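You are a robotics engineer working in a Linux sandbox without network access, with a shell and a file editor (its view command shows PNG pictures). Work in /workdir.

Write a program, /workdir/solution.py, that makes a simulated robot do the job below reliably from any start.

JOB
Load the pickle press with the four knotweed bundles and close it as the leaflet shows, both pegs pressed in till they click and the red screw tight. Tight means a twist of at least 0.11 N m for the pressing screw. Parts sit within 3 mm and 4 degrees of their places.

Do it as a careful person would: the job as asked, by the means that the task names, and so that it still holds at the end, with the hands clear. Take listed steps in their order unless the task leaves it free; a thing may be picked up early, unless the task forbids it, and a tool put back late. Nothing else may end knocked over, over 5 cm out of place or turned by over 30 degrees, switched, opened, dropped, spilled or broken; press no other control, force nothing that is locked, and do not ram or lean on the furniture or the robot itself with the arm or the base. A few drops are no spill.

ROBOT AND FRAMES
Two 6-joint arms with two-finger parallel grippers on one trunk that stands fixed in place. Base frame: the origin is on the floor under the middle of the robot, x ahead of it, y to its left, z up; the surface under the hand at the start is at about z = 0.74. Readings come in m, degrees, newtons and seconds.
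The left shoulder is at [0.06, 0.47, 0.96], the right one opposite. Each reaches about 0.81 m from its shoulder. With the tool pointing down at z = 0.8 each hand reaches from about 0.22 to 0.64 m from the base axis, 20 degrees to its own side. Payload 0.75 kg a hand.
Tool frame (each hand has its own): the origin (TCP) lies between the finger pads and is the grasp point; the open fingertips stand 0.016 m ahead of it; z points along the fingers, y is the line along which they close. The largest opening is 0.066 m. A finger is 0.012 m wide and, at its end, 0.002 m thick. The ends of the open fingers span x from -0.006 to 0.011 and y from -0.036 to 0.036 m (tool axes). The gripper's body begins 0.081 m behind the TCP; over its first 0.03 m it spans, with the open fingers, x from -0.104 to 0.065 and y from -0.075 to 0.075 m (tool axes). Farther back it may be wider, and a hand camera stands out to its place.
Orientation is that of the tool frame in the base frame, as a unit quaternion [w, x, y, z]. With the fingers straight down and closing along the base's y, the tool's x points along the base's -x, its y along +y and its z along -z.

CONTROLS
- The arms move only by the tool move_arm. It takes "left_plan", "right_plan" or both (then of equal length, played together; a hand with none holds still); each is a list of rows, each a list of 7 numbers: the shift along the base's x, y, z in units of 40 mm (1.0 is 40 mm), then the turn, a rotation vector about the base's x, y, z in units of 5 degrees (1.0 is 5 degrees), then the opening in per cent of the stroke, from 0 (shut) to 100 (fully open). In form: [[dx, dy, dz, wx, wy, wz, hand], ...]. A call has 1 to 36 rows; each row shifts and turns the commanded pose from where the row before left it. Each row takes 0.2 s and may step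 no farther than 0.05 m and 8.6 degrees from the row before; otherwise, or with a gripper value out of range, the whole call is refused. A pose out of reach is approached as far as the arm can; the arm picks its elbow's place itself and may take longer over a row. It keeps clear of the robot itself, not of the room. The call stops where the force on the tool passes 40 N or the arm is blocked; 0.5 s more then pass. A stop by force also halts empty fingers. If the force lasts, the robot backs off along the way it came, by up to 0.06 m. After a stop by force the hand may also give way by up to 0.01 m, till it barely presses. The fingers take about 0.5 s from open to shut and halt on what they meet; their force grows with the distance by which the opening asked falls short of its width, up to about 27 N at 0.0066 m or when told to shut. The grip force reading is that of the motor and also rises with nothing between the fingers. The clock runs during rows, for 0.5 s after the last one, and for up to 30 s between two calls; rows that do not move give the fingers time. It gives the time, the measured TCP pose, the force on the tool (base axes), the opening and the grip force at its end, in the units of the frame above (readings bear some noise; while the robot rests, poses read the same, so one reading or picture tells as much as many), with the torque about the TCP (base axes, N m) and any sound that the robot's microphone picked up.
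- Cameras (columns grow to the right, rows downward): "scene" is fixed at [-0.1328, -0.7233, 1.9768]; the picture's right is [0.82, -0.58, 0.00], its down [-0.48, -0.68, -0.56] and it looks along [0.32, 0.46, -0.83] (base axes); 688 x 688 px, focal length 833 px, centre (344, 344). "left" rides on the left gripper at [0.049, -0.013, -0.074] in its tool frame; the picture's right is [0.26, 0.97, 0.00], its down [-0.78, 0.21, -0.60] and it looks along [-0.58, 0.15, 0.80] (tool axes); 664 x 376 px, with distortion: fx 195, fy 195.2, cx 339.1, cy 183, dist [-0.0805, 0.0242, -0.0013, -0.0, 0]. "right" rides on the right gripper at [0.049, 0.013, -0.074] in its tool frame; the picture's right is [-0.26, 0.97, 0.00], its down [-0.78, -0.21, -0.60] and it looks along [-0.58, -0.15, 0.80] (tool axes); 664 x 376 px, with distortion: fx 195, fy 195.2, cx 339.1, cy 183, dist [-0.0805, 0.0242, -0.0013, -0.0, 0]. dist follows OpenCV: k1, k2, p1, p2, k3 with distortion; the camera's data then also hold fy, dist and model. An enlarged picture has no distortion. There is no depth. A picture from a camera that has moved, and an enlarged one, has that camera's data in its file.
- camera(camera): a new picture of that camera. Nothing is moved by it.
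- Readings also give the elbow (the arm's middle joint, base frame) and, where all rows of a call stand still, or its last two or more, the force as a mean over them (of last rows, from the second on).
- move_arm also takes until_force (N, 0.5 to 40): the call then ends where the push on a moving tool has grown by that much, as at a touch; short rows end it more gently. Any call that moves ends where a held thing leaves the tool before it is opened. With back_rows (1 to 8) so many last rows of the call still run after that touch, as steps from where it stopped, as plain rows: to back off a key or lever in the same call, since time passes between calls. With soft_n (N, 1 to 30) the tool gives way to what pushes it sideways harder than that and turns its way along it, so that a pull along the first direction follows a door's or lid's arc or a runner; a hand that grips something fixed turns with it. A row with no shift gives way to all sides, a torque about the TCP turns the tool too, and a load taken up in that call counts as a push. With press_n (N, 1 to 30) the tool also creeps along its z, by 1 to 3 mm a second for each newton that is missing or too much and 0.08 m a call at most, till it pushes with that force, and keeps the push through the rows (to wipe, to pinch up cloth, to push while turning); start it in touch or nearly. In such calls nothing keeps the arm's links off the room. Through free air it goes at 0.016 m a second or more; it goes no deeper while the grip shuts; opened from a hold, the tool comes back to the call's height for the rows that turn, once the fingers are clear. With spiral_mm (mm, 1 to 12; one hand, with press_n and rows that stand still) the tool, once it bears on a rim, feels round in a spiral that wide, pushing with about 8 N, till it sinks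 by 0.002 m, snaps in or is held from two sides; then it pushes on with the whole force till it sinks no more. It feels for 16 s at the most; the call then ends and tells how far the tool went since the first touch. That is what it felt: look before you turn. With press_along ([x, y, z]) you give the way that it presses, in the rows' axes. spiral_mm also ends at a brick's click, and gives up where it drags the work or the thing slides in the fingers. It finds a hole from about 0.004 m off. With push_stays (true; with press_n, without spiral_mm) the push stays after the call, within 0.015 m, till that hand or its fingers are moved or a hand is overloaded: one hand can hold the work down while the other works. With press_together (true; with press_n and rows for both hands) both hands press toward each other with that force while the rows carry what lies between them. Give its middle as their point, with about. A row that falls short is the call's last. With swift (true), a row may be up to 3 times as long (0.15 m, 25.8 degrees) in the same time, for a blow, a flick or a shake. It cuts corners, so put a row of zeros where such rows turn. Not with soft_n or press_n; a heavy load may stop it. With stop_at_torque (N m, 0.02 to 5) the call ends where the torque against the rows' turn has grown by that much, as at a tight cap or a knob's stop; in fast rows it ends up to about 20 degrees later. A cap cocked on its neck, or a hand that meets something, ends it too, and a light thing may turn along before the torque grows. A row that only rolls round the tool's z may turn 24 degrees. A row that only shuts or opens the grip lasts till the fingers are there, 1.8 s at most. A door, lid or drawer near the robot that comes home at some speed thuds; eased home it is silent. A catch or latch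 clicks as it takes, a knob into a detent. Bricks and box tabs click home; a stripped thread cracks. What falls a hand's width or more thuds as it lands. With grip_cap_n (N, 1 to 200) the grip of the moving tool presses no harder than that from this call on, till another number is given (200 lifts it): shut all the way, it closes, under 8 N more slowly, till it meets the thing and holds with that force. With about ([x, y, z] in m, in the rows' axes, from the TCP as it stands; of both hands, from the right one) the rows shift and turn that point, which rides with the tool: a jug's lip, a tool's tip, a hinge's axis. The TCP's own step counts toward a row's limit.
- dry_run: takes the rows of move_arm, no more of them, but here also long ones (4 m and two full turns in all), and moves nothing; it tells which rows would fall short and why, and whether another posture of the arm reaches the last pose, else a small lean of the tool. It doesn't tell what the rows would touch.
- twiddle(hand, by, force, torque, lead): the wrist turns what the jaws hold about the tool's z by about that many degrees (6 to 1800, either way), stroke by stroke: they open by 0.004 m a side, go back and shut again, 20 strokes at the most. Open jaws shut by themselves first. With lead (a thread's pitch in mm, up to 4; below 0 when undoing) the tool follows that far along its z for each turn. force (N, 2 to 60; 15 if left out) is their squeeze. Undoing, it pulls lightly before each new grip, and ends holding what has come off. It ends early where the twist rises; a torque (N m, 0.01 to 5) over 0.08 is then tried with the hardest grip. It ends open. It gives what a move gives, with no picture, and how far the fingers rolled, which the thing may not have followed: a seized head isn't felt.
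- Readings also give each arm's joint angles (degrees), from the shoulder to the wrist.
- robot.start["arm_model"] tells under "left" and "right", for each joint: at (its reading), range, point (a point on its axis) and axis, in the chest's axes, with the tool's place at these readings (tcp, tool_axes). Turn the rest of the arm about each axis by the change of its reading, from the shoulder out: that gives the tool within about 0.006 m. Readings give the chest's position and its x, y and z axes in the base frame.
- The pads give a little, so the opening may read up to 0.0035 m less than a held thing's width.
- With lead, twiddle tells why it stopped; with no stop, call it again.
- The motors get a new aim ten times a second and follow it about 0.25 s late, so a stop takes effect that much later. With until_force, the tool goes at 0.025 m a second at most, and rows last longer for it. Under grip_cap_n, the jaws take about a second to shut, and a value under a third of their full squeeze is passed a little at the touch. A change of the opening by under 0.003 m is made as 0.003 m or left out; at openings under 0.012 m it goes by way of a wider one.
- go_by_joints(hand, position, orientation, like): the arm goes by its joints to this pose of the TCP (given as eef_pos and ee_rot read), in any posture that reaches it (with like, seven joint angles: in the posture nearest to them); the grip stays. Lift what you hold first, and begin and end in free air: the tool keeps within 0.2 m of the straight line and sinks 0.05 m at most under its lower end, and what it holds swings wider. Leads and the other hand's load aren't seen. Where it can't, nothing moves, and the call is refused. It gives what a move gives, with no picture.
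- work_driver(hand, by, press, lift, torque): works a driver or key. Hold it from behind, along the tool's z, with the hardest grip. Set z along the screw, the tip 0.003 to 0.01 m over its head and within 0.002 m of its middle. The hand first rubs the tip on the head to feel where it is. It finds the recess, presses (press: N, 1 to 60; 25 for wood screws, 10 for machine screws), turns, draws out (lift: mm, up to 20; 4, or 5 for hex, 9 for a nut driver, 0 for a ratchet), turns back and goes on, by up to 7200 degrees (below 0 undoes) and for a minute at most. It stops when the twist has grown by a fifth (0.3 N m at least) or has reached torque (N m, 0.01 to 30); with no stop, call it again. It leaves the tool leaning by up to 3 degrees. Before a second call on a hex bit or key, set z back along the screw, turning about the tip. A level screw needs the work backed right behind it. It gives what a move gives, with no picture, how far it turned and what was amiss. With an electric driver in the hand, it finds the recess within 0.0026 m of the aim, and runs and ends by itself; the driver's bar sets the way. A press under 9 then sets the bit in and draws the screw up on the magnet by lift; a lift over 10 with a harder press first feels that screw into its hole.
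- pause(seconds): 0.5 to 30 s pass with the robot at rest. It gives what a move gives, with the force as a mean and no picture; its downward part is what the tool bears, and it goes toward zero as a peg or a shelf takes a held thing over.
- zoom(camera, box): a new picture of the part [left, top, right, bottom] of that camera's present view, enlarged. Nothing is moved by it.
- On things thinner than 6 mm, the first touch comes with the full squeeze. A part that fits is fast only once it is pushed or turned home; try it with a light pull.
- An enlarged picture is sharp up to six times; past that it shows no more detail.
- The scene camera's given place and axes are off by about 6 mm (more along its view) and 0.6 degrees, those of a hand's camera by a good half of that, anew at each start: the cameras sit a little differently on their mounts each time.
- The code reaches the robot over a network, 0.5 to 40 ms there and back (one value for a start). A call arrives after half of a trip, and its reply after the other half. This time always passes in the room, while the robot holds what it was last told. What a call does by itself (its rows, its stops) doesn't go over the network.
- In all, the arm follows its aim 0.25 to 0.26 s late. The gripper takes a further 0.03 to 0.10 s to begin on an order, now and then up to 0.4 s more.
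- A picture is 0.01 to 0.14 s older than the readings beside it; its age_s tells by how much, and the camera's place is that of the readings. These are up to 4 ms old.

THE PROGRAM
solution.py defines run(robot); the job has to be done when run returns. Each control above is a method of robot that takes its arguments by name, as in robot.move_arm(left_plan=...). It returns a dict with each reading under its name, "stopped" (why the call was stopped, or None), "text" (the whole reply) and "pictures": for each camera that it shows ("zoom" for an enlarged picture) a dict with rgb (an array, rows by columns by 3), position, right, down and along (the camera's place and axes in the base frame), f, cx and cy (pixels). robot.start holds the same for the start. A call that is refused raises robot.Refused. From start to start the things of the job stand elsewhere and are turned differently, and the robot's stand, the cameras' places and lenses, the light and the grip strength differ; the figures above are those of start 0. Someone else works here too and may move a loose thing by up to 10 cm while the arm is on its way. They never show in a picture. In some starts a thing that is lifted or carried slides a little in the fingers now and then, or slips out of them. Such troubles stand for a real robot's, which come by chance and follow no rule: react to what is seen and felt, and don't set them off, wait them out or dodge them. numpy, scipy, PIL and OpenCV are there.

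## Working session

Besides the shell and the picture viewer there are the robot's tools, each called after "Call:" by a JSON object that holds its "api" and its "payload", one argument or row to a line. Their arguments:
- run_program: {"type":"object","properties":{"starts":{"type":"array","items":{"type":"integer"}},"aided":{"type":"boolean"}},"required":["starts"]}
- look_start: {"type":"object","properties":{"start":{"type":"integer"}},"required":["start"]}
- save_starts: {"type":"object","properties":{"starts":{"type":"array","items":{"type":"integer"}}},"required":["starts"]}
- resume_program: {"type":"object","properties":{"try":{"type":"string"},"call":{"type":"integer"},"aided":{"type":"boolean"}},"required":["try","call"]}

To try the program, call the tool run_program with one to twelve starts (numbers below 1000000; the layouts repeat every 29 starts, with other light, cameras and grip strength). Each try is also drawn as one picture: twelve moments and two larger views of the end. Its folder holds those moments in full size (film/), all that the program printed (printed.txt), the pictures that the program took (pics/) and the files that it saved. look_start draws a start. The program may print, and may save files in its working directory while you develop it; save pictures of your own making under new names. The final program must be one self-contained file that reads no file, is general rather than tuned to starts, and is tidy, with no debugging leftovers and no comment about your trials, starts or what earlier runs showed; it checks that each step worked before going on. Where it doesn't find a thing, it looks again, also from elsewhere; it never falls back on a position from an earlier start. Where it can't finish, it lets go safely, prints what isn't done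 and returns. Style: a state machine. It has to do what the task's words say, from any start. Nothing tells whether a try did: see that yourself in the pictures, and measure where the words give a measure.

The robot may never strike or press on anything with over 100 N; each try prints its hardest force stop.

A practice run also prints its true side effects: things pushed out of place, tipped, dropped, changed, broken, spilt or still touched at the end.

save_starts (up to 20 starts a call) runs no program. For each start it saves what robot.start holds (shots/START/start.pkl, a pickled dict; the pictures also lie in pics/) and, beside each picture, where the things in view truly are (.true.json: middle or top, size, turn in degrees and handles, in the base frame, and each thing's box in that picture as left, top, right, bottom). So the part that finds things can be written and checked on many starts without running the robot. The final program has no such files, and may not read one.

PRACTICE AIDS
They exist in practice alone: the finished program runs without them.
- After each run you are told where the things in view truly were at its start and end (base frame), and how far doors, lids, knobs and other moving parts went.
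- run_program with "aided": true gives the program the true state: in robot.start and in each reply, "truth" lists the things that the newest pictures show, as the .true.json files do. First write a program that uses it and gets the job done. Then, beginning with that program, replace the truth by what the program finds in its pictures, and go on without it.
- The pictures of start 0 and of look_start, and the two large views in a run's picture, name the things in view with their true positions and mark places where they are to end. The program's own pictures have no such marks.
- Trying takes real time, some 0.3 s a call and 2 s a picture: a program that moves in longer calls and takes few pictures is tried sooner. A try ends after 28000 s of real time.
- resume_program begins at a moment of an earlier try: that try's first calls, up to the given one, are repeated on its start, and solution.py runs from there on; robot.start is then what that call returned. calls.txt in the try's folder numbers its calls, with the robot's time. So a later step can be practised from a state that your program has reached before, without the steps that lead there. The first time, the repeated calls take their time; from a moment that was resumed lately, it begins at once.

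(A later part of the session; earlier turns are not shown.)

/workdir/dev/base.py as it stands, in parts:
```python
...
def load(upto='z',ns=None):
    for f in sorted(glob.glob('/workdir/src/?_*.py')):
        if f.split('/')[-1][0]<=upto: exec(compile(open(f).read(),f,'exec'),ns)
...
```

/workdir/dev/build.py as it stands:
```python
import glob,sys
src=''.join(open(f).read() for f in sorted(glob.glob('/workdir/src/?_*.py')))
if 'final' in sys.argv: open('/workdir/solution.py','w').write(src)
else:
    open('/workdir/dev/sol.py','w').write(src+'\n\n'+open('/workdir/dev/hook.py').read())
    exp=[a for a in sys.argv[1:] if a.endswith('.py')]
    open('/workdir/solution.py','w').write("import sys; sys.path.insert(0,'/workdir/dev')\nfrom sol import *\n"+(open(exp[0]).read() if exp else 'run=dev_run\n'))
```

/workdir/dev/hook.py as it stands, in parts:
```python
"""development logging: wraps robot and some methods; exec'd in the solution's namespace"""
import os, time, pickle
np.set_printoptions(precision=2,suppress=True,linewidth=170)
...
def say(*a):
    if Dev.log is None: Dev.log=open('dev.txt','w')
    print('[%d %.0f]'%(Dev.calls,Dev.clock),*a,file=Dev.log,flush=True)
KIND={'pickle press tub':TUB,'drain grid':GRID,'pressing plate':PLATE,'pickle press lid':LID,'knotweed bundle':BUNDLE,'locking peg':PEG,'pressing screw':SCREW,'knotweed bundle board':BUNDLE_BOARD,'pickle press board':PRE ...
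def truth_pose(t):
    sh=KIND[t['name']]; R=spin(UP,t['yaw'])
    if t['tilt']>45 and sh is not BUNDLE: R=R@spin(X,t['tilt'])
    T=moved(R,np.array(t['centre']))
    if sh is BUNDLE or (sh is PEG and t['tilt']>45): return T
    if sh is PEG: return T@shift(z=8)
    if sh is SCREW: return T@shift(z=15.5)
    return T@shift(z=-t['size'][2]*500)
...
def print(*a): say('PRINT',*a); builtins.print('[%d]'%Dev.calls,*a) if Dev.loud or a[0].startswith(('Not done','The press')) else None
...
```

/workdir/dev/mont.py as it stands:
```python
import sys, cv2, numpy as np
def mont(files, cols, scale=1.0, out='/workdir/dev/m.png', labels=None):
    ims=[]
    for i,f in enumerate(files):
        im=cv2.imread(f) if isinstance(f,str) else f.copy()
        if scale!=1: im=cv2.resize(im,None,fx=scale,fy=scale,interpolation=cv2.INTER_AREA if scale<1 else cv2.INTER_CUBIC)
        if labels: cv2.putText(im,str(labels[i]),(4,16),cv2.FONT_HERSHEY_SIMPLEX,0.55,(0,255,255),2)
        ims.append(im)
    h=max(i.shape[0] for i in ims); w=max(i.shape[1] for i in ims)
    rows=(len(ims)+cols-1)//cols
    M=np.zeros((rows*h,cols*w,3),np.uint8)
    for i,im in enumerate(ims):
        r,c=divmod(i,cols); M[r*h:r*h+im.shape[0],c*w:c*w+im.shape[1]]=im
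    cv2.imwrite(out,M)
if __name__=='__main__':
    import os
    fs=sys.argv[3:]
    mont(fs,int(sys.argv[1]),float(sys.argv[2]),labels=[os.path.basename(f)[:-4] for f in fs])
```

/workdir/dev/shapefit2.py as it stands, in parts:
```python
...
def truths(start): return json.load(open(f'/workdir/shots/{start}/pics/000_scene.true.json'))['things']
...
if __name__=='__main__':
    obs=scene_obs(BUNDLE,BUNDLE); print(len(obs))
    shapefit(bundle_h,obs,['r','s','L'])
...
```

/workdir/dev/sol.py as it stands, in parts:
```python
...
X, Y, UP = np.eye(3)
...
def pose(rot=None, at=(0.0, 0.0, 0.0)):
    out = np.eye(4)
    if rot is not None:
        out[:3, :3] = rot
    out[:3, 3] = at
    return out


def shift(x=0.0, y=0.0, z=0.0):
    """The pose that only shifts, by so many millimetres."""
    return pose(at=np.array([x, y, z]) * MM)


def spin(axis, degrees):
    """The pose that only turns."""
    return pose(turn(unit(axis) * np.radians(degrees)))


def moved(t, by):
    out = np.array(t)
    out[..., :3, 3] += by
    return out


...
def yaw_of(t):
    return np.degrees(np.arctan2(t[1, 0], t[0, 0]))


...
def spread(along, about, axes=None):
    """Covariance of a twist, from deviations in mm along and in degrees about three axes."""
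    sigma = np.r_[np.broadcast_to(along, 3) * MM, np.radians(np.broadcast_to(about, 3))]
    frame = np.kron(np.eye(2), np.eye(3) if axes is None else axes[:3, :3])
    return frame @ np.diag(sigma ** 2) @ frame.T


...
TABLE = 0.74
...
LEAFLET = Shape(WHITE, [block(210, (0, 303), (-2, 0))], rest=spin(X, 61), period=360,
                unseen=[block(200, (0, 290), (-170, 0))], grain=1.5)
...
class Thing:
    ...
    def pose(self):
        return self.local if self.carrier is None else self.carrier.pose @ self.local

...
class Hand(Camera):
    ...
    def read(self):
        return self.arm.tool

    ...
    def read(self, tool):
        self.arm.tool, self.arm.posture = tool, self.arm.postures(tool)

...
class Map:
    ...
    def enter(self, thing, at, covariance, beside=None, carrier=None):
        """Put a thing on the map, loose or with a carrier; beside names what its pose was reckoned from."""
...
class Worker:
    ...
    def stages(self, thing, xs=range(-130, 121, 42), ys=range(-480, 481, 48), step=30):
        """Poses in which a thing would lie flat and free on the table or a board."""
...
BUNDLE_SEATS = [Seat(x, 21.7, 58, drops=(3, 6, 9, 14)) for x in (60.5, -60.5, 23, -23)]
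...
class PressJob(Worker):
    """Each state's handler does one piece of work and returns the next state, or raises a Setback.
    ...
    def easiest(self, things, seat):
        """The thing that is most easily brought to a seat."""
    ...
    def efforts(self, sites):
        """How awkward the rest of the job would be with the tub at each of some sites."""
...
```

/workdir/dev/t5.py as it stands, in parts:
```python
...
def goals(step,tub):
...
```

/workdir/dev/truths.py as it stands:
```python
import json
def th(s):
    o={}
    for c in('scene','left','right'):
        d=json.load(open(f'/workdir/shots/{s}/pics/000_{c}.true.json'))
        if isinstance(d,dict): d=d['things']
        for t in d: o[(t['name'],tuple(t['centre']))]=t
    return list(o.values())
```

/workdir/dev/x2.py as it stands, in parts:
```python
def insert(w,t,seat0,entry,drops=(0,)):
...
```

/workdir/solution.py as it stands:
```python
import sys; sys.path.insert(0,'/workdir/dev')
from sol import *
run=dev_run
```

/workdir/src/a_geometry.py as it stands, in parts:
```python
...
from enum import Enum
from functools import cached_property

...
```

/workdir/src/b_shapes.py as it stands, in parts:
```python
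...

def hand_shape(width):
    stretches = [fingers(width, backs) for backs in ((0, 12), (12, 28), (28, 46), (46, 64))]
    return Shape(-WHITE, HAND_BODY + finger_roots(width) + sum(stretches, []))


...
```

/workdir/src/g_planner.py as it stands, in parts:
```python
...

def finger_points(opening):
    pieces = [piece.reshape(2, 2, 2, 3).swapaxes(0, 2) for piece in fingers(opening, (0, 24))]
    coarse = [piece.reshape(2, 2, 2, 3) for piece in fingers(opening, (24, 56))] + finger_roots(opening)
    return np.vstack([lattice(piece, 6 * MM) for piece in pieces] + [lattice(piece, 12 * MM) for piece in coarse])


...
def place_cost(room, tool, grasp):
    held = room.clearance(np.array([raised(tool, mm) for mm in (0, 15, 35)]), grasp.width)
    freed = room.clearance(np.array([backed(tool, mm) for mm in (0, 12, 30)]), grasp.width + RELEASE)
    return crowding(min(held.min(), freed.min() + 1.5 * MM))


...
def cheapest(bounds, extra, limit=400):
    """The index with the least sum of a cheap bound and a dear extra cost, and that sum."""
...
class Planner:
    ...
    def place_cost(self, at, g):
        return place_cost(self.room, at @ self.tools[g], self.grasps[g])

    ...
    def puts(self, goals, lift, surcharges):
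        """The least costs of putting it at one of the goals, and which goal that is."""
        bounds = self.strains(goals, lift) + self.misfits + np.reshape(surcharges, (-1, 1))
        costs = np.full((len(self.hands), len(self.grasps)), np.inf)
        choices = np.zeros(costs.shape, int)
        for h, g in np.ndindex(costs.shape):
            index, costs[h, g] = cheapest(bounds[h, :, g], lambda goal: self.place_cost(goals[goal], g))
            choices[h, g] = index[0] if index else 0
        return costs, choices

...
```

```bash
cd /workdir; sed -i "s/^    print('\[%d %.0f\]'%(Dev.calls,Dev.clock)/    builtins.print('[%d %.0f]'%(Dev.calls,Dev.clock)/; s/^import os, time, pickle/import os, time, pickle, builtins/" dev/hook.py; python3 dev/build.py; wc -l src/*.py | tail -1
cat > /tmp/t.py <<'EOF'
import sys; sys.path.insert(0,'/workdir/dev')
from sol import *
import sol, pickle, os, resource
os.chdir('/tmp')
class R:
    start=pickle.load(open('/workdir/shots/4/start.pkl','rb'))
    class Refused(Exception): pass
job=PressJob(R())
import truths
T=truths.th(4); used=set()
for t in job.things:
    for i,x in enumerate(T):
        if i not in used and KIND.get(x['name']) is t.shape:
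            used.add(i); at=truth_pose(x)
            if t.shape is LEAFLET: at=moved(spin(UP,x['yaw'])@shift(y=-96)@LEAFLET.rest,[x['centre'][0],x['centre'][1],TABLE])
            job.map.enter(t,at,spread(1,1)); break
t0=time.time()
sites=job.stages(job.tub, range(-110, 81, 27), range(-90, 91, 30), 20); sites=sites[:len(sites)//2]; print(len(sites),time.time()-t0)
e=job.efforts(np.vstack([job.tub.pose[None],sites])); builtins.print(time.time()-t0,e[0],[(round(e[1+i],1),sites[i][:2,3].round(3),round(yaw_of(sites[i]))) for i in np.argsort(e[1:])[:8]])
t0=time.time(); b=job.easiest(job.bundles,BUNDLE_SEATS[0]); builtins.print(time.time()-t0,b.pose[:3,3], resource.getrusage(0).ru_maxrss/1e3)
EOF
sed -i 's/; print(len/; builtins.print(len/' /tmp/t.py; python3 /tmp/t.py
```

```text
  2165 total
119 0.23272347450256348
8.352915525436401 47.475177769644844 [(np.float64(37.9), array([0.33, 0.05]), 139), (np.float64(38.3), array([0.31, 0.08]), 99), (np.float64(38.3), array([0.33, 0.08]), 139), (np.float64(38.4), array([0.31, 0.05]), 99), (np.float64(38.8), array([0.33, 0.05]), 119), (np.float64(38.8), array([0.36, 0.05]), 159), (np.float64(38.9), array([0.36, 0.08]), 159), (np.float64(38.9), array([0.31, 0.05]), 79)]
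10.423362970352173 [0.51 0.44 0.76] 133.076
```

```bash
cd /workdir; python3 - <<'EOF'
def sub(f,a,b):
    s=open(f).read(); assert s.count(a)==1,(f,a,s.count(a)); open(f,'w').write(s.replace(a,b))
sub('src/a_geometry.py','import cached_property','import cached_property, lru_cache')
sub('src/g_planner.py','def finger_points(','@lru_cache(maxsize=64)\ndef finger_points(')
sub('src/b_shapes.py','def hand_shape(','@lru_cache(maxsize=64)\ndef hand_shape(')
sub('src/g_planner.py','''        for h, g in np.ndindex(costs.shape):
            index, costs[h, g] = cheapest(bounds[h, :, g], lambda goal: self.place_cost(goals[goal], g))
''','''        crowded = lru_cache(maxsize=None)(lambda goal, g: self.place_cost(goals[goal], g))
        for h, g in np.ndindex(costs.shape):
            index, costs[h, g] = cheapest(bounds[h, :, g], lambda goal: crowded(goal, g))
''')
EOF
python3 dev/build.py; python3 /tmp/t.py | cut -c1-100
```

```text
119 0.2319657802581787
6.489431619644165 47.475177769644844 [(np.float64(37.9), array([0.33, 0.05]), 139), (np.float64(38.3
8.139663457870483 [0.51 0.44 0.76] 133.448
```

Call:
{"api": "run_program", "payload": {
  "starts": [4,1],
  "aided": true
}}

```text
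start 4: the program ran to its end; ended at 1385 s after 1027 calls; force stops 0; side effects: none; picture: runs/043_start4/film.png
truly, at the start (base frame, m): pickle press tub middle [0.409, 0.067, 0.773], turned -143.0 degrees; drain grid middle [0.391, 0.267, 0.761], turned 0.0 degrees; knotweed bundle middle [0.306, 0.415, 0.762], turned 11.0 degrees; knotweed bundle middle [0.364, 0.394, 0.762], turned -2.0 degrees; knotweed bundle middle [0.418, 0.39, 0.762], turned 1.0 degrees; knotweed bundle middle [0.507, 0.439, 0.761], turned 131.0 degrees; pressing plate middle [0.368, -0.116, 0.758], turned 2.0 degrees; pickle press lid middle [0.387, -0.248, 0.761], turned 3.0 degrees; locking peg middle [0.348, -0.361, 0.758], turned -87.0 degrees; locking peg middle [0.539, -0.077, 0.75], turned -104.0 degrees; pressing screw middle [0.337, -0.459, 0.753], turned 33.0 degrees; pickle press board middle [0.386, -0.232, 0.754], turned -87.0 degrees; knotweed bundle board middle [0.391, 0.329, 0.744], turned -90.0 degrees; pickle press leaflet middle [0.679, 0.041, 0.873], turned -89.0 degrees
truly, at the end (base frame, m): pickle press tub middle [0.309, 0.05, 0.773], turned -101.0 degrees; drain grid middle [0.31, 0.05, 0.757], turned -100.0 degrees; knotweed bundle middle [0.306, 0.415, 0.762], turned 11.0 degrees; knotweed bundle middle [0.322, 0.108, 0.762], turned -101.0 degrees; knotweed bundle middle [0.298, -0.012, 0.762], turned 80.0 degrees; knotweed bundle middle [0.31, 0.073, 0.762], turned -101.0 degrees; pressing plate middle [0.368, -0.116, 0.758], turned 2.0 degrees; pickle press lid middle [0.387, -0.248, 0.761], turned 3.0 degrees; locking peg middle [0.348, -0.361, 0.758], turned -87.0 degrees; locking peg middle [0.539, -0.077, 0.75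], turned -104.0 degrees; pressing screw middle [0.337, -0.459, 0.753], turned 33.0 degrees; pickle press board middle [0.386, -0.232, 0.754], turned -87.0 degrees; knotweed bundle board middle [0.391, 0.329, 0.744], turned -90.0 degrees
[1027] Not done: lay the four bundles on the grid; put the plate on the bundles; put the lid on; press both pegs in till they click; put the screw into the lid; tighten the screw

start 1: the program ran to its end; ended at 825 s after 661 calls; force stops 3, the hardest at 49 N; side effects: pickle grid is still touched; picture: runs/043_start1/film.png
truly, at the start (base frame, m): pickle press tub middle [0.404, -0.026, 0.773], turned -180.0 degrees; drain grid middle [0.378, 0.15, 0.76], turned 117.0 degrees; knotweed bundle middle [0.518, 0.332, 0.759], turned -79.0 degrees; knotweed bundle middle [0.363, 0.35, 0.762], turned 0.0 degrees; knotweed bundle middle [0.417, 0.347, 0.762], turned 3.0 degrees; knotweed bundle middle [0.547, 0.179, 0.754], turned -165.0 degrees; pressing plate middle [0.41, -0.189, 0.758], turned 0.0 degrees; pickle press lid middle [0.41, -0.309, 0.761], turned 0.0 degrees; locking peg middle [0.622, -0.484, 0.75], turned 127.0 degrees; locking peg middle [0.477, -0.515, 0.75], turned 159.0 degrees; pressing screw middle [0.449, -0.441, 0.761], turned -88.0 degrees; knotweed bundle board middle [0.392, 0.286, 0.744], turned -88.0 degrees; pickle press leaflet middle [0.682, 0.005, 0.873], turned -84.0 degrees; pickle press board middle [0.41, -0.293, 0.754], turned -90.0 degrees
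truly, at the end (base frame, m): pickle press tub middle [0.318, 0.013, 0.773], turned 152.0 degrees; drain grid middle [0.366, 0.036, 0.819], turned -116.0 degrees; knotweed bundle middle [0.518, 0.332, 0.759], turned -79.0 degrees; knotweed bundle middle [0.363, 0.35, 0.762], turned 0.0 degrees; knotweed bundle middle [0.417, 0.347, 0.762], turned 3.0 degrees; knotweed bundle middle [0.547, 0.179, 0.754], turned -165.0 degrees; pressing plate middle [0.41, -0.189, 0.758], turned 0.0 degrees; pickle press lid middle [0.41, -0.309, 0.761], turned 0.0 degrees; locking peg middle [0.622, -0.484, 0.75], turned 127.0 degrees; locking peg middle [0.477, -0.515, 0.75], turned 159.0 degrees; pressing screw middle [0.449, -0.441, 0.761], turned -88.0 degrees; knotweed bundle board middle [0.392, 0.285, 0.744], turned -88.0 degrees; pickle press leaflet middle [0.682, 0.005, 0.873], turned -84.0 degrees; pickle press board middle [0.41, -0.293, 0.754], turned -90.0 degrees
[661] Not done: put the grid into the tub; lay the four bundles on the grid; put the plate on the bundles; put the lid on; press both pegs in till they click; put the screw into the lid; tighten the screw
```

```bash
cd /workdir; cat > dev/brief.sh <<'EOF'
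#!/bin/bash
# brief.sh RUN [pattern]
grep -E "${2:-STATE|PRINT|STOP|REACH|CRASH|REVIEW|STANDS|CLICK|EFFORTS|TOOK|END}" /workdir/runs/$1/dev.txt | sed 's/Trying to [^:]*: //' | cut -c1-${3:-150}
EOF
chmod +x dev/brief.sh; dev/brief.sh 043_start4; dev/brief.sh 043_start1
```

```text
[0 0] STATE SURVEY t 0
[36 12] STATE TUB t 49
[36 12] EFFORTS 53.6 46.1 [0.31 0.05] 80.0 now [0.41 0.07] 38.0 125
[50 66] TOOK tub left yaw lean roll 180 0 0 cost 0.4
[63 86] STATE GRID t 79
[76 104] TOOK grid left yaw lean roll -90 9 0 cost 0.5
[134 169] REVIEW grid [ 1.2 -0.3  3.7] yaw 0.3 tilt 0.2 TRUE [1.  0.2 4. ] yaw 1 tilt 0
[134 169] STATE BUNDLES t 135
[148 206] TOOK bundle left yaw lean roll 90 0 23 cost 3.9
[190 254] PRINT the bundle is askew
[191 257] STATE BUNDLES t 203
[255 321] REVIEW bundle [60.3 -1.8 21.4] yaw -0.3 tilt 0.1 TRUE [59.4 -1.7 22. ] yaw 0 tilt 0
[255 321] STATE BUNDLES t 259
[270 366] TOOK bundle left yaw lean roll -90 0 23 cost 3.5
[281 381] PRINT the bundle has slid in the fingers
[282 384] STATE BUNDLES t 309
[312 412] REVIEW bundle [-62.2  -0.7  21.5] yaw 0.7 tilt 0.2 TRUE [-63.  -1.  22.] yaw 1 tilt 0
[312 412] STATE BUNDLES t 335
[329 454] TOOK bundle left yaw lean roll 90 0 0 cost 1.5
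[359 492] REVIEW bundle [23.   3.4 21.6] yaw 0.2 tilt 0.6 TRUE [22.8  3.4 22. ] yaw 0 tilt 0
[359 492] PRINT the bundle does not sit in its place
[359 492] STATE BUNDLES t 397
[359 492] PRINT no hand can bring the bundle to its place
[409 572] PRINT not found: bundle
[456 634] PRINT not found: bundle
[504 696] PRINT not found: bundle
[551 759] PRINT not found: bundle
[599 821] PRINT not found: bundle
[647 883] PRINT not found: bundle
[694 945] PRINT not found: bundle
[742 1007] PRINT not found: bundle
[789 1069] PRINT not found: bundle
[837 1132] PRINT not found: bundle
[884 1194] PRINT not found: bundle
[931 1256] PRINT not found: bundle
[979 1320] PRINT not found: bundle
[1027 1385] PRINT not found: bundle
[1027 1385] PRINT Not done: lay the four bundles on the grid; put the plate on the bundles; put the lid on; press both pegs in till they click; put th
[1027 1385] END t 1103
[0 0] STATE SURVEY t 0
[30 12] STATE TUB t 39
[30 12] EFFORTS 44.0 35.0 [0.34 0.03] 142.0 now [ 0.4  -0.02] 1.0 68
[43 58] TOOK tub left yaw lean roll 0 -9 0 cost 1.0
[54 74] STATE GRID t 66
[67 92] TOOK grid left yaw lean roll -90 9 0 cost 1.1
[77 97] PRINT the tub is not where it was
[119 155] PRINT not found: tub
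[158 202] PRINT not found: tub
[195 248] PRINT not found: tub
[233 295] PRINT not found: tub
[271 342] PRINT not found: tub
[308 388] PRINT not found: tub
[345 434] PRINT not found: tub
[384 481] PRINT not found: tub
[421 527] PRINT not found: tub
[459 574] PRINT not found: tub
[497 620] PRINT not found: tub
[535 666] PRINT not found: tub
[573 713] PRINT not found: tub
[612 759] PRINT not found: tub
[650 806] PRINT not found: tub
[654 818] STOP stopped in row 6 (left hand): the force on the tool passed its limit at 40 N (the readings are from after the stop); the commanded pose
[656 820] STOP stopped in row 4 (left hand): the force on the tool passed its limit at 46 N (the readings are from after the stop); the commanded pose
[660 824] STOP stopped in row 5 (left hand): the force on the tool passed its limit at 49 N (the readings are from after the stop); the commanded pose
[661 825] PRINT Not done: put the grid into the tub; lay the four bundles on the grid; put the plate on the bundles; put the lid on; press both pegs i
[661 825] END t 845
```

```bash
cd /workdir; awk '/^\[5[0-9] |^\[6[0-9] |^\[7[0-9] |^\[8[0-9] |^\[9[0-9] /' runs/043_start1/dev.txt | cut -c1-170 | head -70; ls runs/043_start1/v | sed -n 15,45p | tr '\n' ' '
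```

```text
[50 68] line left [370.8  71.4 808.6] lag [-2.2 -0.2 -4.3] F [-1.1  1.   6.8] w 3.4
[50 68] lowered 8.3
[51 70] grip left 8.0 -> 7.2 0.0
[52 72] line left [367.7  77.5 852.4] lag [-2.2 -0.3  0.5] F [ 4.4 -5.3 -2.3] w 7.2
[53 74] travel left [0.33 0.17 0.88] q [-48.  67. 100.   1.  44. -13.] bias [-1.6  4.2  1.5  1.   2.5 -0.4]
[54 74]  measure left tub span 14/12 match 0.77 shown 0.63 surp 2.4 [ 0.6  6.1 -6.1  3.2 -0.4  0.9] err [-4.1  0.7 -0.2] yaw -0.8
[54 74] STATE GRID t 66
[54 74] direct 1.1
[55 76] grip left 32.0 -> 32.3 0.1
[56 80] travel left [0.38 0.16 0.84] q [-44.  51.  83.  -1.  57. -70.] bias [-1.3  2.6  2.8 -0.3  2.4 -0.6]
[57 80]  measure left grid span 19/3 match 0.83 shown 0.82 surp 2.6 [-0.5 -1.3 -2.1 -0.8  1.4  2.5] err [-4.7  3.7 -7. ] yaw 0.4
[58 81] travel left [0.38 0.16 0.81] q [-43.  48.  83.  -3.  54. -71.] bias [-2.1  2.8  4.2  0.4  1.2 -2.7]
[60 86] settle left lag [ 0.4 -0.2 -0.1] trim [ 0.4 -0.3 -0.6 -0.8 -0.1  0.9]
[61 86]  measure left grid span 4/1 match 0.77 shown 0.72 surp 2.4 [-1.9  1.4  2.2 -0.4 -0.1  0.3] err [-5.4  6.7 -3.5] yaw -1.6
[62 88] settle left lag [-0.   0.1 -0.2] trim [ 0.4 -0.3 -0.6 -0.8 -0.1  0.9]
[63 89] line left [375.4 155.8 770.7] lag [-0.1  0.2 -2. ] F [1.7 0.  4.5] w 32.3
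[64 89]  measure left grid span 3/1 match 0.78 shown 0.64 surp 2.4 [-1.2  0.2  2.4 -0.2  0.2  0.1] err [-5.2  5.7 -2.6] yaw -1.9
[65 91] grip left 0.0 -> 11.4 31.0
[66 92] line left [371.8 156.  788.9] lag [ 4.1 -1.6  5.6] F [ 2.8 -1.8 -6. ] w 11.0
[67 92]  measure left grid span 3/5 match 0.96 shown 0.63 surp 1.7 [-0.2 -0.5  1.5 -1.5  1.2  0.9] err [ 0.  -3.2 -4.2] yaw -2.1
[67 92] inhand left True [ 1.1 -0.2  0.   0.9  1.8 -0.7]
[67 92] TOOK grid left yaw lean roll -90 9 0 cost 1.1
[68 97] travel right [ 0.24 -0.01  0.91] q [ 84.  58.  92. -57.  48.  99.] bias [0. 0. 0. 0. 0. 0.]
[69 97]  measure right tub span 50/12 match 0.44 shown 1.00 surp 2.8 [18.5 -8.3 -5.1 -2.1 -4.3  6.1] err [ 20.2  -4.6 -13.9] yaw 1.7
[74 97] cands [0.36 0.32 0.29 0.29] t 84
[75 97]  measure right tub span 18/4 match 0.40 shown 1.00 surp 1.5 [16.6  7.3 -8.3  1.3 -4.6 -1. ] err [ 25.3   0.3 -24.3] yaw 2.5
[75 97] confirm tub False [0.34 0.02 0.74]
[76 97]  measure right tub span 18/4 match 0.40 shown 1.00 surp 1.5 [-1.5 17.4 -7.8  1.2 -4.7 -1.1] err [ 25.   -0.1 -23.8] yaw 2.4
[76 97] confirm tub False [0.36 0.01 0.74]
[77 97]  measure right tub span 18/4 match 0.40 shown 1.00 surp 1.6 [34.  -3.6 -8.1  1.4 -4.7 -1. ] err [ 25.1   0.1 -24.1] yaw 2.5
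[77 97] confirm tub False [0.33 0.03 0.74]
[77 97] PRINT Trying to put the grid into the tub: the tub is not where it was
[78 103] line left [370.2 158.3 794.7] lag [ 2.  -2.2  4.4] F [ 2.8 -3.7 -4.9] w 11.0
[79 107] travel right [ 0.09 -0.24  1.  ] q [ 82. 103. 113.   1.  79.   2.] bias [0. 0. 0. 0. 0. 0.]
[84 107] cands [0.37 0.33 0.28] t 96
[85 107]  measure scene tub span 18/4 match 0.33 shown 0.95 surp 0.5 [ 2.   0.   2.8 -0.  -0.   0.8] err [-10.1 -11.9 -14.2] yaw 0.2
[85 107] confirm tub False [0.32 0.01 0.74]
[86 107]  measure scene tub span 18/4 match 0.32 shown 0.93 surp 1.5 [-2.4  3.4 -0.8  1.6  3.5  2.2] err [-25.2  33.2 -16.2] yaw -87.5
[86 107] confirm tub False [0.31 0.06 0.74]
[87 114] travel right [ 0.26 -0.1   0.97] q [ 60.  83. 107.   3.  34.  -3.] bias [0. 0. 0. 0. 0. 0.]
[92 114] cands [0.34 0.3  0.29] t 106
[93 114]  measure right tub span 18/4 match 0.39 shown 1.01 surp 1.3 [ 0.  13.1 -3.5  4.9  0.7  1.8] err [ -6.5 -15.3 -21.5] yaw 7.7
[93 114] confirm tub False [ 0.33 -0.    0.74]
[94 114]  measure right tub span 18/4 match 0.40 shown 0.99 surp 0.9 [-0.6 11.3 -5.6  2.7  2.   1.5] err [-22.7  24.3 -23.6] yaw -81.9
[94 114] confirm tub False [0.31 0.04 0.74]
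[95 120] travel right [ 0.09 -0.24  1.  ] q [ 82. 102. 113.   1.  80.   2.] bias [0. 0. 0. 0. 0. 0.]
[96 124] travel right [ 0.41 -0.35  0.97] q [ 18.  93. 118.   2.  34.  -3.] bias [0. 0. 0. 0. 0. 0.]
0030_scene_peg.jpg 0033_left_tub.jpg 0037_left_tub.jpg 0040_left_tub.jpg 0043_left_tub.jpg 0045_left_tub.jpg 0048_left_tub.jpg 0054_left_tub.jpg 0057_left_grid.jpg 0061_left_grid.jpg 0064_left_grid.jpg 0067_left_grid.jpg 0069_right_tub_BAD.jpg 0075_right_tub.jpg 0076_right_tub.jpg 0077_right_tub.jpg 0085_scene_tub.jpg 0086_scene_tub.jpg 0093_right_tub.jpg 0094_right_tub.jpg 0102_right_tub.jpg 0103_right_tub.jpg 0104_right_tub.jpg 0125_scene_tub.jpg 0126_scene_tub.jpg 0133_right_tub.jpg 0141_right_tub.jpg 0142_right_tub.jpg 0143_right_tub.jpg 0164_scene_tub.jpg 0171_right_tub.jpg 
```

```bash
cd /workdir; V=runs/043_start1/v; python3 dev/mont.py 3 0.6 $V/0033_left_tub.jpg $V/0054_left_tub.jpg $V/0069_right_tub_BAD.jpg $V/0075_right_tub.jpg $V/0085_scene_tub.jpg $V/0093_right_tub.jpg; grep -n "tub" runs/043_start1/dev.txt | head -14 | cut -c1-170
```

```text
20:[19 12]  measure scene tub span 18/4 match 1.00 shown 1.00 surp 0.6 [-0.5 -6.1  2.6 -0.1 -0.2  0.9] err [-5.7  3.1  2.6] yaw 0.9
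21:[19 12] confirm tub True [ 0.4  -0.02  0.74]
55:[33 44]  measure left tub span 50/11 match 0.95 shown 0.78 surp 1.5 [ 15.2 -15.2   1.2  -1.   -2.7   0.8] err [  7.2 -10.2   1.3] yaw 1.6
58:[37 51]  measure left tub span 8/2 match 0.98 shown 0.37 surp 1.0 [-0.5  0.1 -0.6  0.1  0.1 -0.6] err [-4.1 -3.1 -0.6] yaw -0.0
61:[40 55]  measure left tub span 6/1 match 0.84 shown 0.34 surp 0.6 [ 0.2 -0.1 -0.  -0.   0.1 -0.2] err [-3.2 -3.3 -0. ] yaw 0.4
64:[43 58]  measure left tub span 3/5 match 0.86 shown 0.27 surp 1.3 [-0.   0.1  1.6  0.7  0.4 -0.1] err [-3.7 -2.   0.6] yaw 0.3
66:[43 58] TOOK tub left yaw lean roll 0 -9 0 cost 1.0
68:[45 61]  measure left tub span 3/2 match 0.78 shown 0.27 surp 0.8 [ 0.   0.2  0.8  0.1 -0.2 -0. ] err [-5.1 -2.5  0.7] yaw -0.0
72:[48 65]  measure left tub span 3/2 match 0.73 shown 0.27 surp 1.0 [ 0.  -0.1  0.4  0.3 -0.3  0.1] err [-4.3 -3.5  1.6] yaw -0.5
81:[54 74]  measure left tub span 14/12 match 0.77 shown 0.63 surp 2.4 [ 0.6  6.1 -6.1  3.2 -0.4  0.9] err [-4.1  0.7 -0.2] yaw -0.8
99:[69 97]  measure right tub span 50/12 match 0.44 shown 1.00 surp 2.8 [18.5 -8.3 -5.1 -2.1 -4.3  6.1] err [ 20.2  -4.6 -13.9] yaw 1.7
101:[75 97]  measure right tub span 18/4 match 0.40 shown 1.00 surp 1.5 [16.6  7.3 -8.3  1.3 -4.6 -1. ] err [ 25.3   0.3 -24.3] yaw 2.5
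102:[75 97] confirm tub False [0.34 0.02 0.74]
103:[76 97]  measure right tub span 18/4 match 0.40 shown 1.00 surp 1.5 [-1.5 17.4 -7.8  1.2 -4.7 -1.1] err [ 25.   -0.1 -23.8] yaw 2.4
```

View /workdir/dev/m.png

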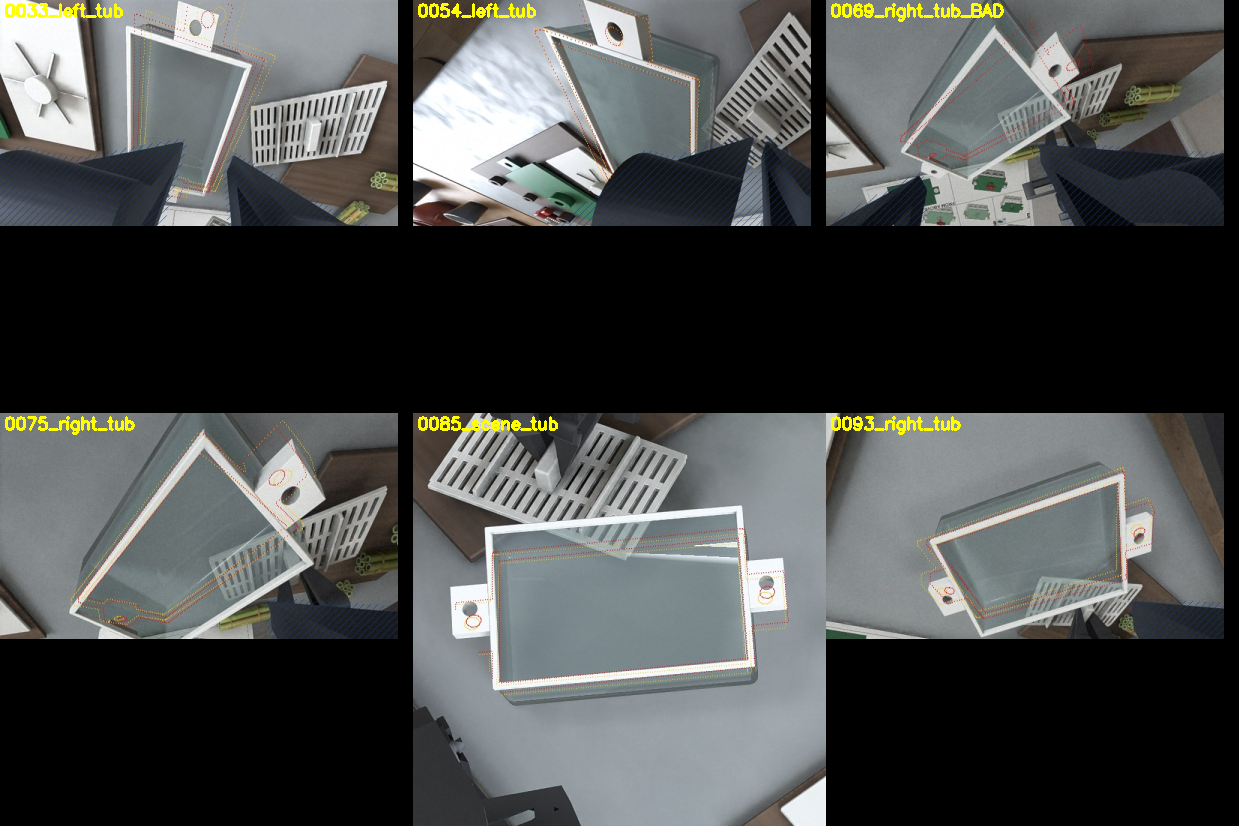

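```bash
cd /workdir; sed -n 66,77p runs/043_start1/dev.txt | cut -c1-170; V=runs/043_start1/v; python3 dev/mont.py 3 0.6 $V/0045_left_tub.jpg $V/0048_left_tub.jpg $V/0057_left_grid.jpg  $V/0061_left_grid.jpg $V/0064_left_grid.jpg $V/0067_left_grid.jpg; grep -n "grid" runs/043_start1/dev.txt | head -3 | cut -c1-170
```

```text
[43 58] TOOK tub left yaw lean roll 0 -9 0 cost 1.0
[44 61] travel left [0.37 0.07 0.83] q [-53.  45.  76.   3.  49. -18.] bias [-1.6  4.2  1.5  1.   2.5 -0.4]
[45 61]  measure left tub span 3/2 match 0.78 shown 0.27 surp 0.8 [ 0.   0.2  0.8  0.1 -0.2 -0. ] err [-5.1 -2.5  0.7] yaw -0.0
[45 61]   displaced? [-3.9  3.   0.9 -0.   0.  -0. ]
[45 61] inhand left True [-1.5  0.  -0.6 -0.8  0.3  0.2]
[47 65] settle left lag [-0.6 -0.4 -0.1] trim [-0.   0.1 -0.6  0.6 -0.2 -1. ]
[48 65]  measure left tub span 3/2 match 0.73 shown 0.27 surp 1.0 [ 0.  -0.1  0.4  0.3 -0.3  0.1] err [-4.3 -3.5  1.6] yaw -0.5
[48 65]   displaced? [ 0. -0. -0.  0.  0. -0.]
[48 65] inhand left True [-1.6  0.1 -0.7 -1.1  0.3  0.2]
[49 67] line left [370.2  72.4 808.9] lag [-1.6 -1.2 -0.6] F [ 0.8 -1.7  3.6] w 3.4
[50 68] line left [370.8  71.4 808.6] lag [-2.2 -0.2 -4.3] F [-1.1  1.   6.8] w 3.4
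[50 68] lowered 8.3
26:[21 12]  measure scene grid span 15/4 match 0.99 shown 1.00 surp 0.4 [-3.1 -7.  -2.5 -0.3 -0.3  0.3] err [  28.9 -332.8   -3.5] yaw 63.3
27:[21 12] confirm grid False [ 0.41 -0.18  0.74]
28:[22 12]  measure scene grid span 15/4 match 0.91 shown 0.99 surp 2.6 [  0.5  -2.1 -11.8   2.2  -4.9   0.5] err [ -5.   17.9 -13.8] yaw -1.9
```

View /workdir/dev/m.png

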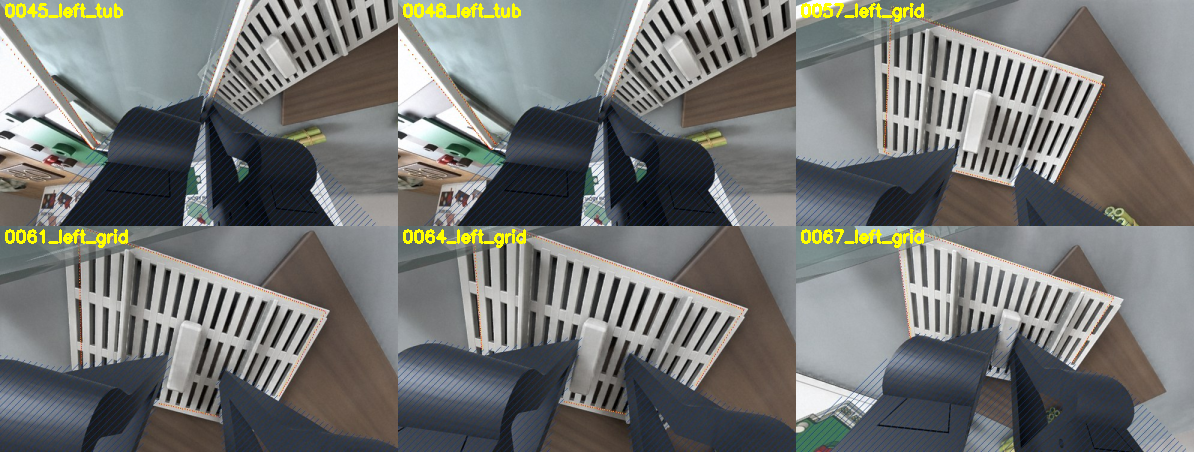

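```bash
cd /workdir; awk '/^\[1[4-9][0-9] /' runs/043_start4/dev.txt | grep -v "tub span\|displaced" | cut -c1-150 | sed -n 14,62p; echo; awk '/^\[3[3-5][0-9] /' runs/043_start4/dev.txt | grep -v "tub span\|displaced" | cut -c1-150
```

```text
[153 219] travel left [0.32 0.11 0.86] q [-64.  41.  66.  19.  83. 124.] bias [-0.7  5.2  1.4 -0.4  0.3  2.5]
[155 223] settle left lag [ 0.3 -0.8 -0.4] trim [-0.   1.1  1.4  0.4 -2.3 -0.4]
[158 223]  measure right bundle span 11/2 match 0.59 shown 0.51 surp 1.8 [ 0.6  2.5  0.4 -0.4 -0.8  0.2] err [ 0.2  4.  -0.8] yaw 0.8
[158 223] inhand right True [ 0.9  0.6 -0.1 -0.9 -3.2  1.3]
[159 223]  measure left bundle span 3/2 match 0.78 shown 0.68 surp 1.6 [-0.2  0.6 -1.3 -0.6  0.4  0.2] err [-0.7  2.4 -1.4] yaw 0.8
[159 223] inhand left True [ 1.   0.5  0.4 -1.6 -3.5  1.2]
[159 223] SIGHT bundle [61.1 -1.2 96.1] yaw 0.1 tilt 1.3 TRUE [60.2 -0.5 97. ] yaw 0 tilt 4
[162 230] settle left lag [0.8 0.4 0. ] trim [-0.   1.2  1.5  0.4 -2.5 -0.4]
[165 230]  measure right bundle span 10/2 match 0.52 shown 0.47 surp 0.9 [ 1.4  2.3 -1.4  0.  -0.1 -0. ] err [ 0.5  5.1 -2.1] yaw -0.1
[165 230] inhand right True [ 0.5  0.2 -1.2 -1.5  3.6  3.1]
[166 230]  measure left bundle span 3/4 match 0.71 shown 0.63 surp 1.7 [ 0.3 -1.1  1.6  0.5  0.5  1.6] err [-1.1  1.5  2.4] yaw -3.1
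[166 230] inhand left True [ 0.6  0.6 -2.3 -1.   2.4  2.1]
[166 230] SIGHT bundle [57.6  0.4 88. ] yaw -2.9 tilt 5.0 TRUE [57.1 -0.1 87. ] yaw 1 tilt 3
[167 233] settle left lag [ 0.3 -0.   0.1] trim [-0.   1.2  1.5  0.4 -2.5 -0.4]
[170 233]  measure right bundle span 10/2 match 0.81 shown 0.45 surp 1.8 [ 2.8  5.3 -3.1  0.   0.  -0.1] err [ 1.2  7.2 -2.5] yaw -3.4
[170 233] inhand right True [ 0.7  0.6 -2.4 -1.   2.4  2.1]
[171 233]  measure left bundle span 3/2 match 0.72 shown 0.61 surp 1.0 [ 0.6 -0.3  0.9  0.   0.1  0.3] err [-0.7  1.8  1.7] yaw -3.0
[171 233] inhand left True [ 0.9  0.5 -2.6 -1.   2.3  1.9]
[171 233] SIGHT bundle [58.8 -0.8 86.4] yaw 0.2 tilt 0.4 TRUE [58.2 -0.9 86. ] yaw 4 tilt 3
[174 240] settle left lag [-0.1  0.4 -0.9] trim [-0.1  1.2  1.2  0.2 -2.3 -0.3]
[177 240]  measure right bundle span 10/2 match 0.64 shown 0.44 surp 1.0 [ 0.3  1.9 -1.   0.1  0.1 -0. ] err [-0.4  3.7  0.5] yaw -2.4
[177 240] inhand right True [ 0.8  0.5 -2.6 -0.9  2.2  2. ]
[178 240]  measure left bundle span 3/2 match 0.69 shown 0.62 surp 1.5 [ 0.4 -0.6  1.   0.1 -0.2 -0.5] err [-0.5  1.4  2.5] yaw -2.9
[178 240] inhand left True [ 0.9  0.6 -2.9 -0.8  2.5  2.2]
[178 240] SIGHT bundle [58.7 -1.  87.1] yaw -0.4 tilt 0.5 TRUE [58.2 -0.9 86. ] yaw 3 tilt 3
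[181 247] settle left lag [-0.3 -0.1 -0.4] trim [ 0.   1.2  1.3  0.3 -2.3 -0.4]
[184 247]  measure right bundle span 10/2 match 0.71 shown 0.48 surp 1.6 [ 1.2  4.2 -2.4  0.1 -0.   0. ] err [ 0.5  5.5 -1.5] yaw -3.1
[184 247] inhand right True [ 0.7  0.6 -2.8 -0.6  2.5  2.2]
[185 247]  measure left bundle span 3/2 match 0.67 shown 0.64 surp 1.5 [ 0.5 -0.6  1.   0.2 -0.1 -0.4] err [-0.5  0.9  2.8] yaw -3.5
[185 247] inhand left True [ 0.8  0.7 -3.1 -0.4  2.7  2.4]
[185 247] SIGHT bundle [59.1 -0.9 86.4] yaw -0.1 tilt 0.3 TRUE [59.2 -0.7 85. ] yaw 4 tilt 3
[186 249] line left [316.9 110.3 816.7] lag [-0.8 -0.5 -1.5] F [ 0.6 -1.2  1.3] w 25.7
[187 251] line left [319.  111.1 800.8] lag [-2.9 -1.3 -1.6] F [ 1.1 -1.   1.8] w 25.7
[188 253] line left [317.9 112.7 788.2] lag [-1.8 -2.9 -1. ] F [-0.7  0.2  1.4] w 25.7
[189 254] line left [317.4 112.6 781.1] lag [-1.3 -2.8 -0.9] F [-0.6  0.9  1.5] w 25.7
[189 254] lowered 5.9
[190 254]  measure left bundle span 3/1 match 0.56 shown 0.63 surp 2.0 [ 0.9 -0.9  1.  -0.  -0.   0.1] err [-1.3  1.7  3. ] yaw -3.0
[190 254] inhand left True [ 1.9  0.6  1.1 -1.1 -4.6  1.6]
[190 254] PRINT Trying to lay the four bundles on the grid: the bundle is askew
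[191 257] line left [317.1  80.4 851.9] lag [-1.7 -1.2  2.1] F [-0.4  0.4 -2.8] w 25.7
[191 257] STATE BUNDLES t 203
[192 257]  measure left bundle span 3/2 match 0.78 shown 0.68 surp 2.6 [ 0.7 -1.2  0.7 -0.2  0.2 -0.2] err [-0.5  2.9 -1.2] yaw 0.7
[192 257] inhand left True [ 2.4  1.   0.5 -1.3 -4.7  1.7]
[192 257] direct 2.2
[193 264] travel right [ 0.43 -0.04  0.97] q [ 36.  32.  35.  43.  90. -95.] bias [ 5.  -5.   1.7  0.5  3.3 -3.1]
[194 264] WATCHER right
[195 266] travel left [0.27 0.07 0.89] q [-71.  40.  59.  18.  90. 120.] bias [-0.5  6.1  1.2 -0.7  0.7  2.7]
[197 268] travel left [0.31 0.11 0.86] q [-64.  43.  68.  20.  82. 122.] bias [-0.1  5.9  1.5 -0.7  0.6  2.5]
[199 272] settle left lag [ 0.5 -1.1  0.7] trim [-0.   1.2  1.5  0.3 -2.6 -0.5]

[330 459] travel right [ 0.35 -0.07  0.94] q [ 40.  57.  83.  50.  57. -94.] bias [ -0.1 -11.3  -1.9   1.4   2.1  -3.2]
[331 459] WATCHER right
[332 467] travel left [0.32 0.02 0.89] q [-61.  42.  59.   1.  71. -50.] bias [ 1.4  3.4 -0.3  0.1  0.5  2.2]
[334 469] travel left [0.28 0.07 0.86] q [-61.  53.  82.   1.  57. -50.] bias [-0.4 -0.5  1.2  0.   0.8  2.1]
[336 473] settle left lag [-1.1 -0.8  0.8] trim [ 0.1 -0.2 -0.8 -0.1  0.4  0.4]
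[339 473]  measure right bundle span 9/2 match 0.43 shown 0.71 surp 2.2 [ 0.1  3.5 -4.5  0.  -0.8  0. ] err [ 3.  -0.  -4.9] yaw -0.4
[339 473] inhand right True [ 9.1  0.7  0.7 -0.   0.7 -1.7]
[340 473]  measure left bundle span 4/8 match 0.54 shown 0.62 surp 1.4 [ 0.  -0.3 -0.2 -0.9 -1.7 -3.1] err [-6.2 -1.6 -3.7] yaw -0.5
[340 473] inhand left True [-1.5 -0.2  0.1 -0.2 -0.2  1.5]
[340 473] SIGHT bundle [23.2 -2.9 92. ] yaw -0.0 tilt 1.1 TRUE [22.2  1.3 95. ] yaw 1 tilt 1
[341 476] settle left lag [-0.2  0.3  0.9] trim [ 0.1 -0.2 -0.8 -0.1  0.4  0.4]
[344 476]  measure right bundle span 9/2 match 0.47 shown 0.71 surp 1.0 [ 0.3  1.4 -1.  -0.   0.7 -0.1] err [ 4.1 -1.8 -4.1] yaw -0.8
[344 476] inhand right False [-1.4 -0.2  0.1 -0.2 -0.2  1.5]
[345 476]  measure left bundle span 5/2 match 0.79 shown 0.60 surp 0.3 [ 0.1  0.1 -0.3  0.2 -0.4 -0.1] err [ 3.9 -3.  -3.3] yaw -0.8
[345 476] inhand left True [-1.6 -0.1  0.3 -0.4 -0.6  1.5]
[345 476] SIGHT bundle [22.6 -0.9 85.4] yaw -0.3 tilt 0.5 TRUE [20.8  3.  89. ] yaw 1 tilt 1
[346 478] line left [284.6  73.5 816. ] lag [-0.8 -0.1 -0.1] F [-0.3 -0.7  3. ] w 27.7
[347 480] line left [284.3  73.9 799.2] lag [-0.5 -0.5  0.7] F [ 0.5 -0.4  2.5] w 27.7
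[348 482] line left [284.2  74.6 787. ] lag [-0.4 -1.2  0.9] F [-0.2  0.3  2.2] w 27.7
[349 483] line left [284.3  74.  780.8] lag [-0.5 -0.6  0.1] F [ 0.4 -1.1  0.9] w 27.7
[349 483] lowered 4.9
[350 483]  measure left bundle span 4/2 match 0.73 shown 0.61 surp 0.9 [-0.2  0.1  0.6 -0.1  0.3 -0.2] err [ 3.5 -3.8 -2.7] yaw -0.9
[350 483] inhand left True [-1.4 -0.1 -0.  -0.3 -0.4  1.6]
[352 487] settle left lag [ 0.3  0.7 -0.3] trim [-0.1 -0.4 -1.4  0.2  0.9 -0.3]
[353 488] grip left 34.0 -> 33.5 0.0
[354 490] line left [283.3  73.  820.6] lag [ 0.3 -0.1  0.7] F [ 0.5  0.5 -3. ] w 33.5
[355 492] travel left [0.32 0.07 0.82] q [-57.  44.  74.   1.  60. -47.] bias [-0.2 -1.2  0.8  0.2  0.9  2.2]
[357 492]  measure left bundle span 5/5 match 0.94 shown 0.92 surp 2.3 [-3.3  1.1 -0.6 -0.2 -0.1 -0.3] err [-0.1 -3.7 -0.6] yaw 0.6
[359 492]  measure right bundle span 9/2 match 0.67 shown 0.72 surp 1.3 [ 0.2 -1.   1.1 -0.3 -0.7  0.3] err [ 0.2 -5.   0.9] yaw 0.9
[359 492] REVIEW bundle [23.   3.4 21.6] yaw 0.2 tilt 0.6 TRUE [22.8  3.4 22. ] yaw 0 tilt 0
[359 492] PRINT Trying to lay the four bundles on the grid: the bundle does not sit in its place
[359 492] STATE BUNDLES t 397
[359 492] direct inf
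[359 492] relay inf
[359 492] PRINT Trying to lay the four bundles on the grid: no hand can bring the bundle to its place
```

```bash
cd /workdir; cat dev/mont.py; V=runs/043_start4/v; python3 dev/mont.py 3 0.8 $V/0158_right* $V/0159_left* $V/0165_right* $V/0166_left* $V/0339_right* $V/0340_left* $V/0344_right* $V/0345_left* $V/0359_right_bun*
```

```text
import sys, cv2, numpy as np
def mont(files, cols, scale=1.0, out='/workdir/dev/m.png', labels=None):
    ims=[]
    for i,f in enumerate(files):
        im=cv2.imread(f) if isinstance(f,str) else f.copy()
        if scale!=1: im=cv2.resize(im,None,fx=scale,fy=scale,interpolation=cv2.INTER_AREA if scale<1 else cv2.INTER_CUBIC)
        if labels: cv2.putText(im,str(labels[i]),(4,16),cv2.FONT_HERSHEY_SIMPLEX,0.55,(0,255,255),2)
        ims.append(im)
    h=max(i.shape[0] for i in ims); w=max(i.shape[1] for i in ims)
    rows=(len(ims)+cols-1)//cols
    M=np.zeros((rows*h,cols*w,3),np.uint8)
    for i,im in enumerate(ims):
        r,c=divmod(i,cols); M[r*h:r*h+im.shape[0],c*w:c*w+im.shape[1]]=im
    cv2.imwrite(out,M)
if __name__=='__main__':
    import os
    fs=sys.argv[3:]
    mont(fs,int(sys.argv[1]),float(sys.argv[2]),labels=[os.path.basename(f)[:-4] for f in fs])
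```

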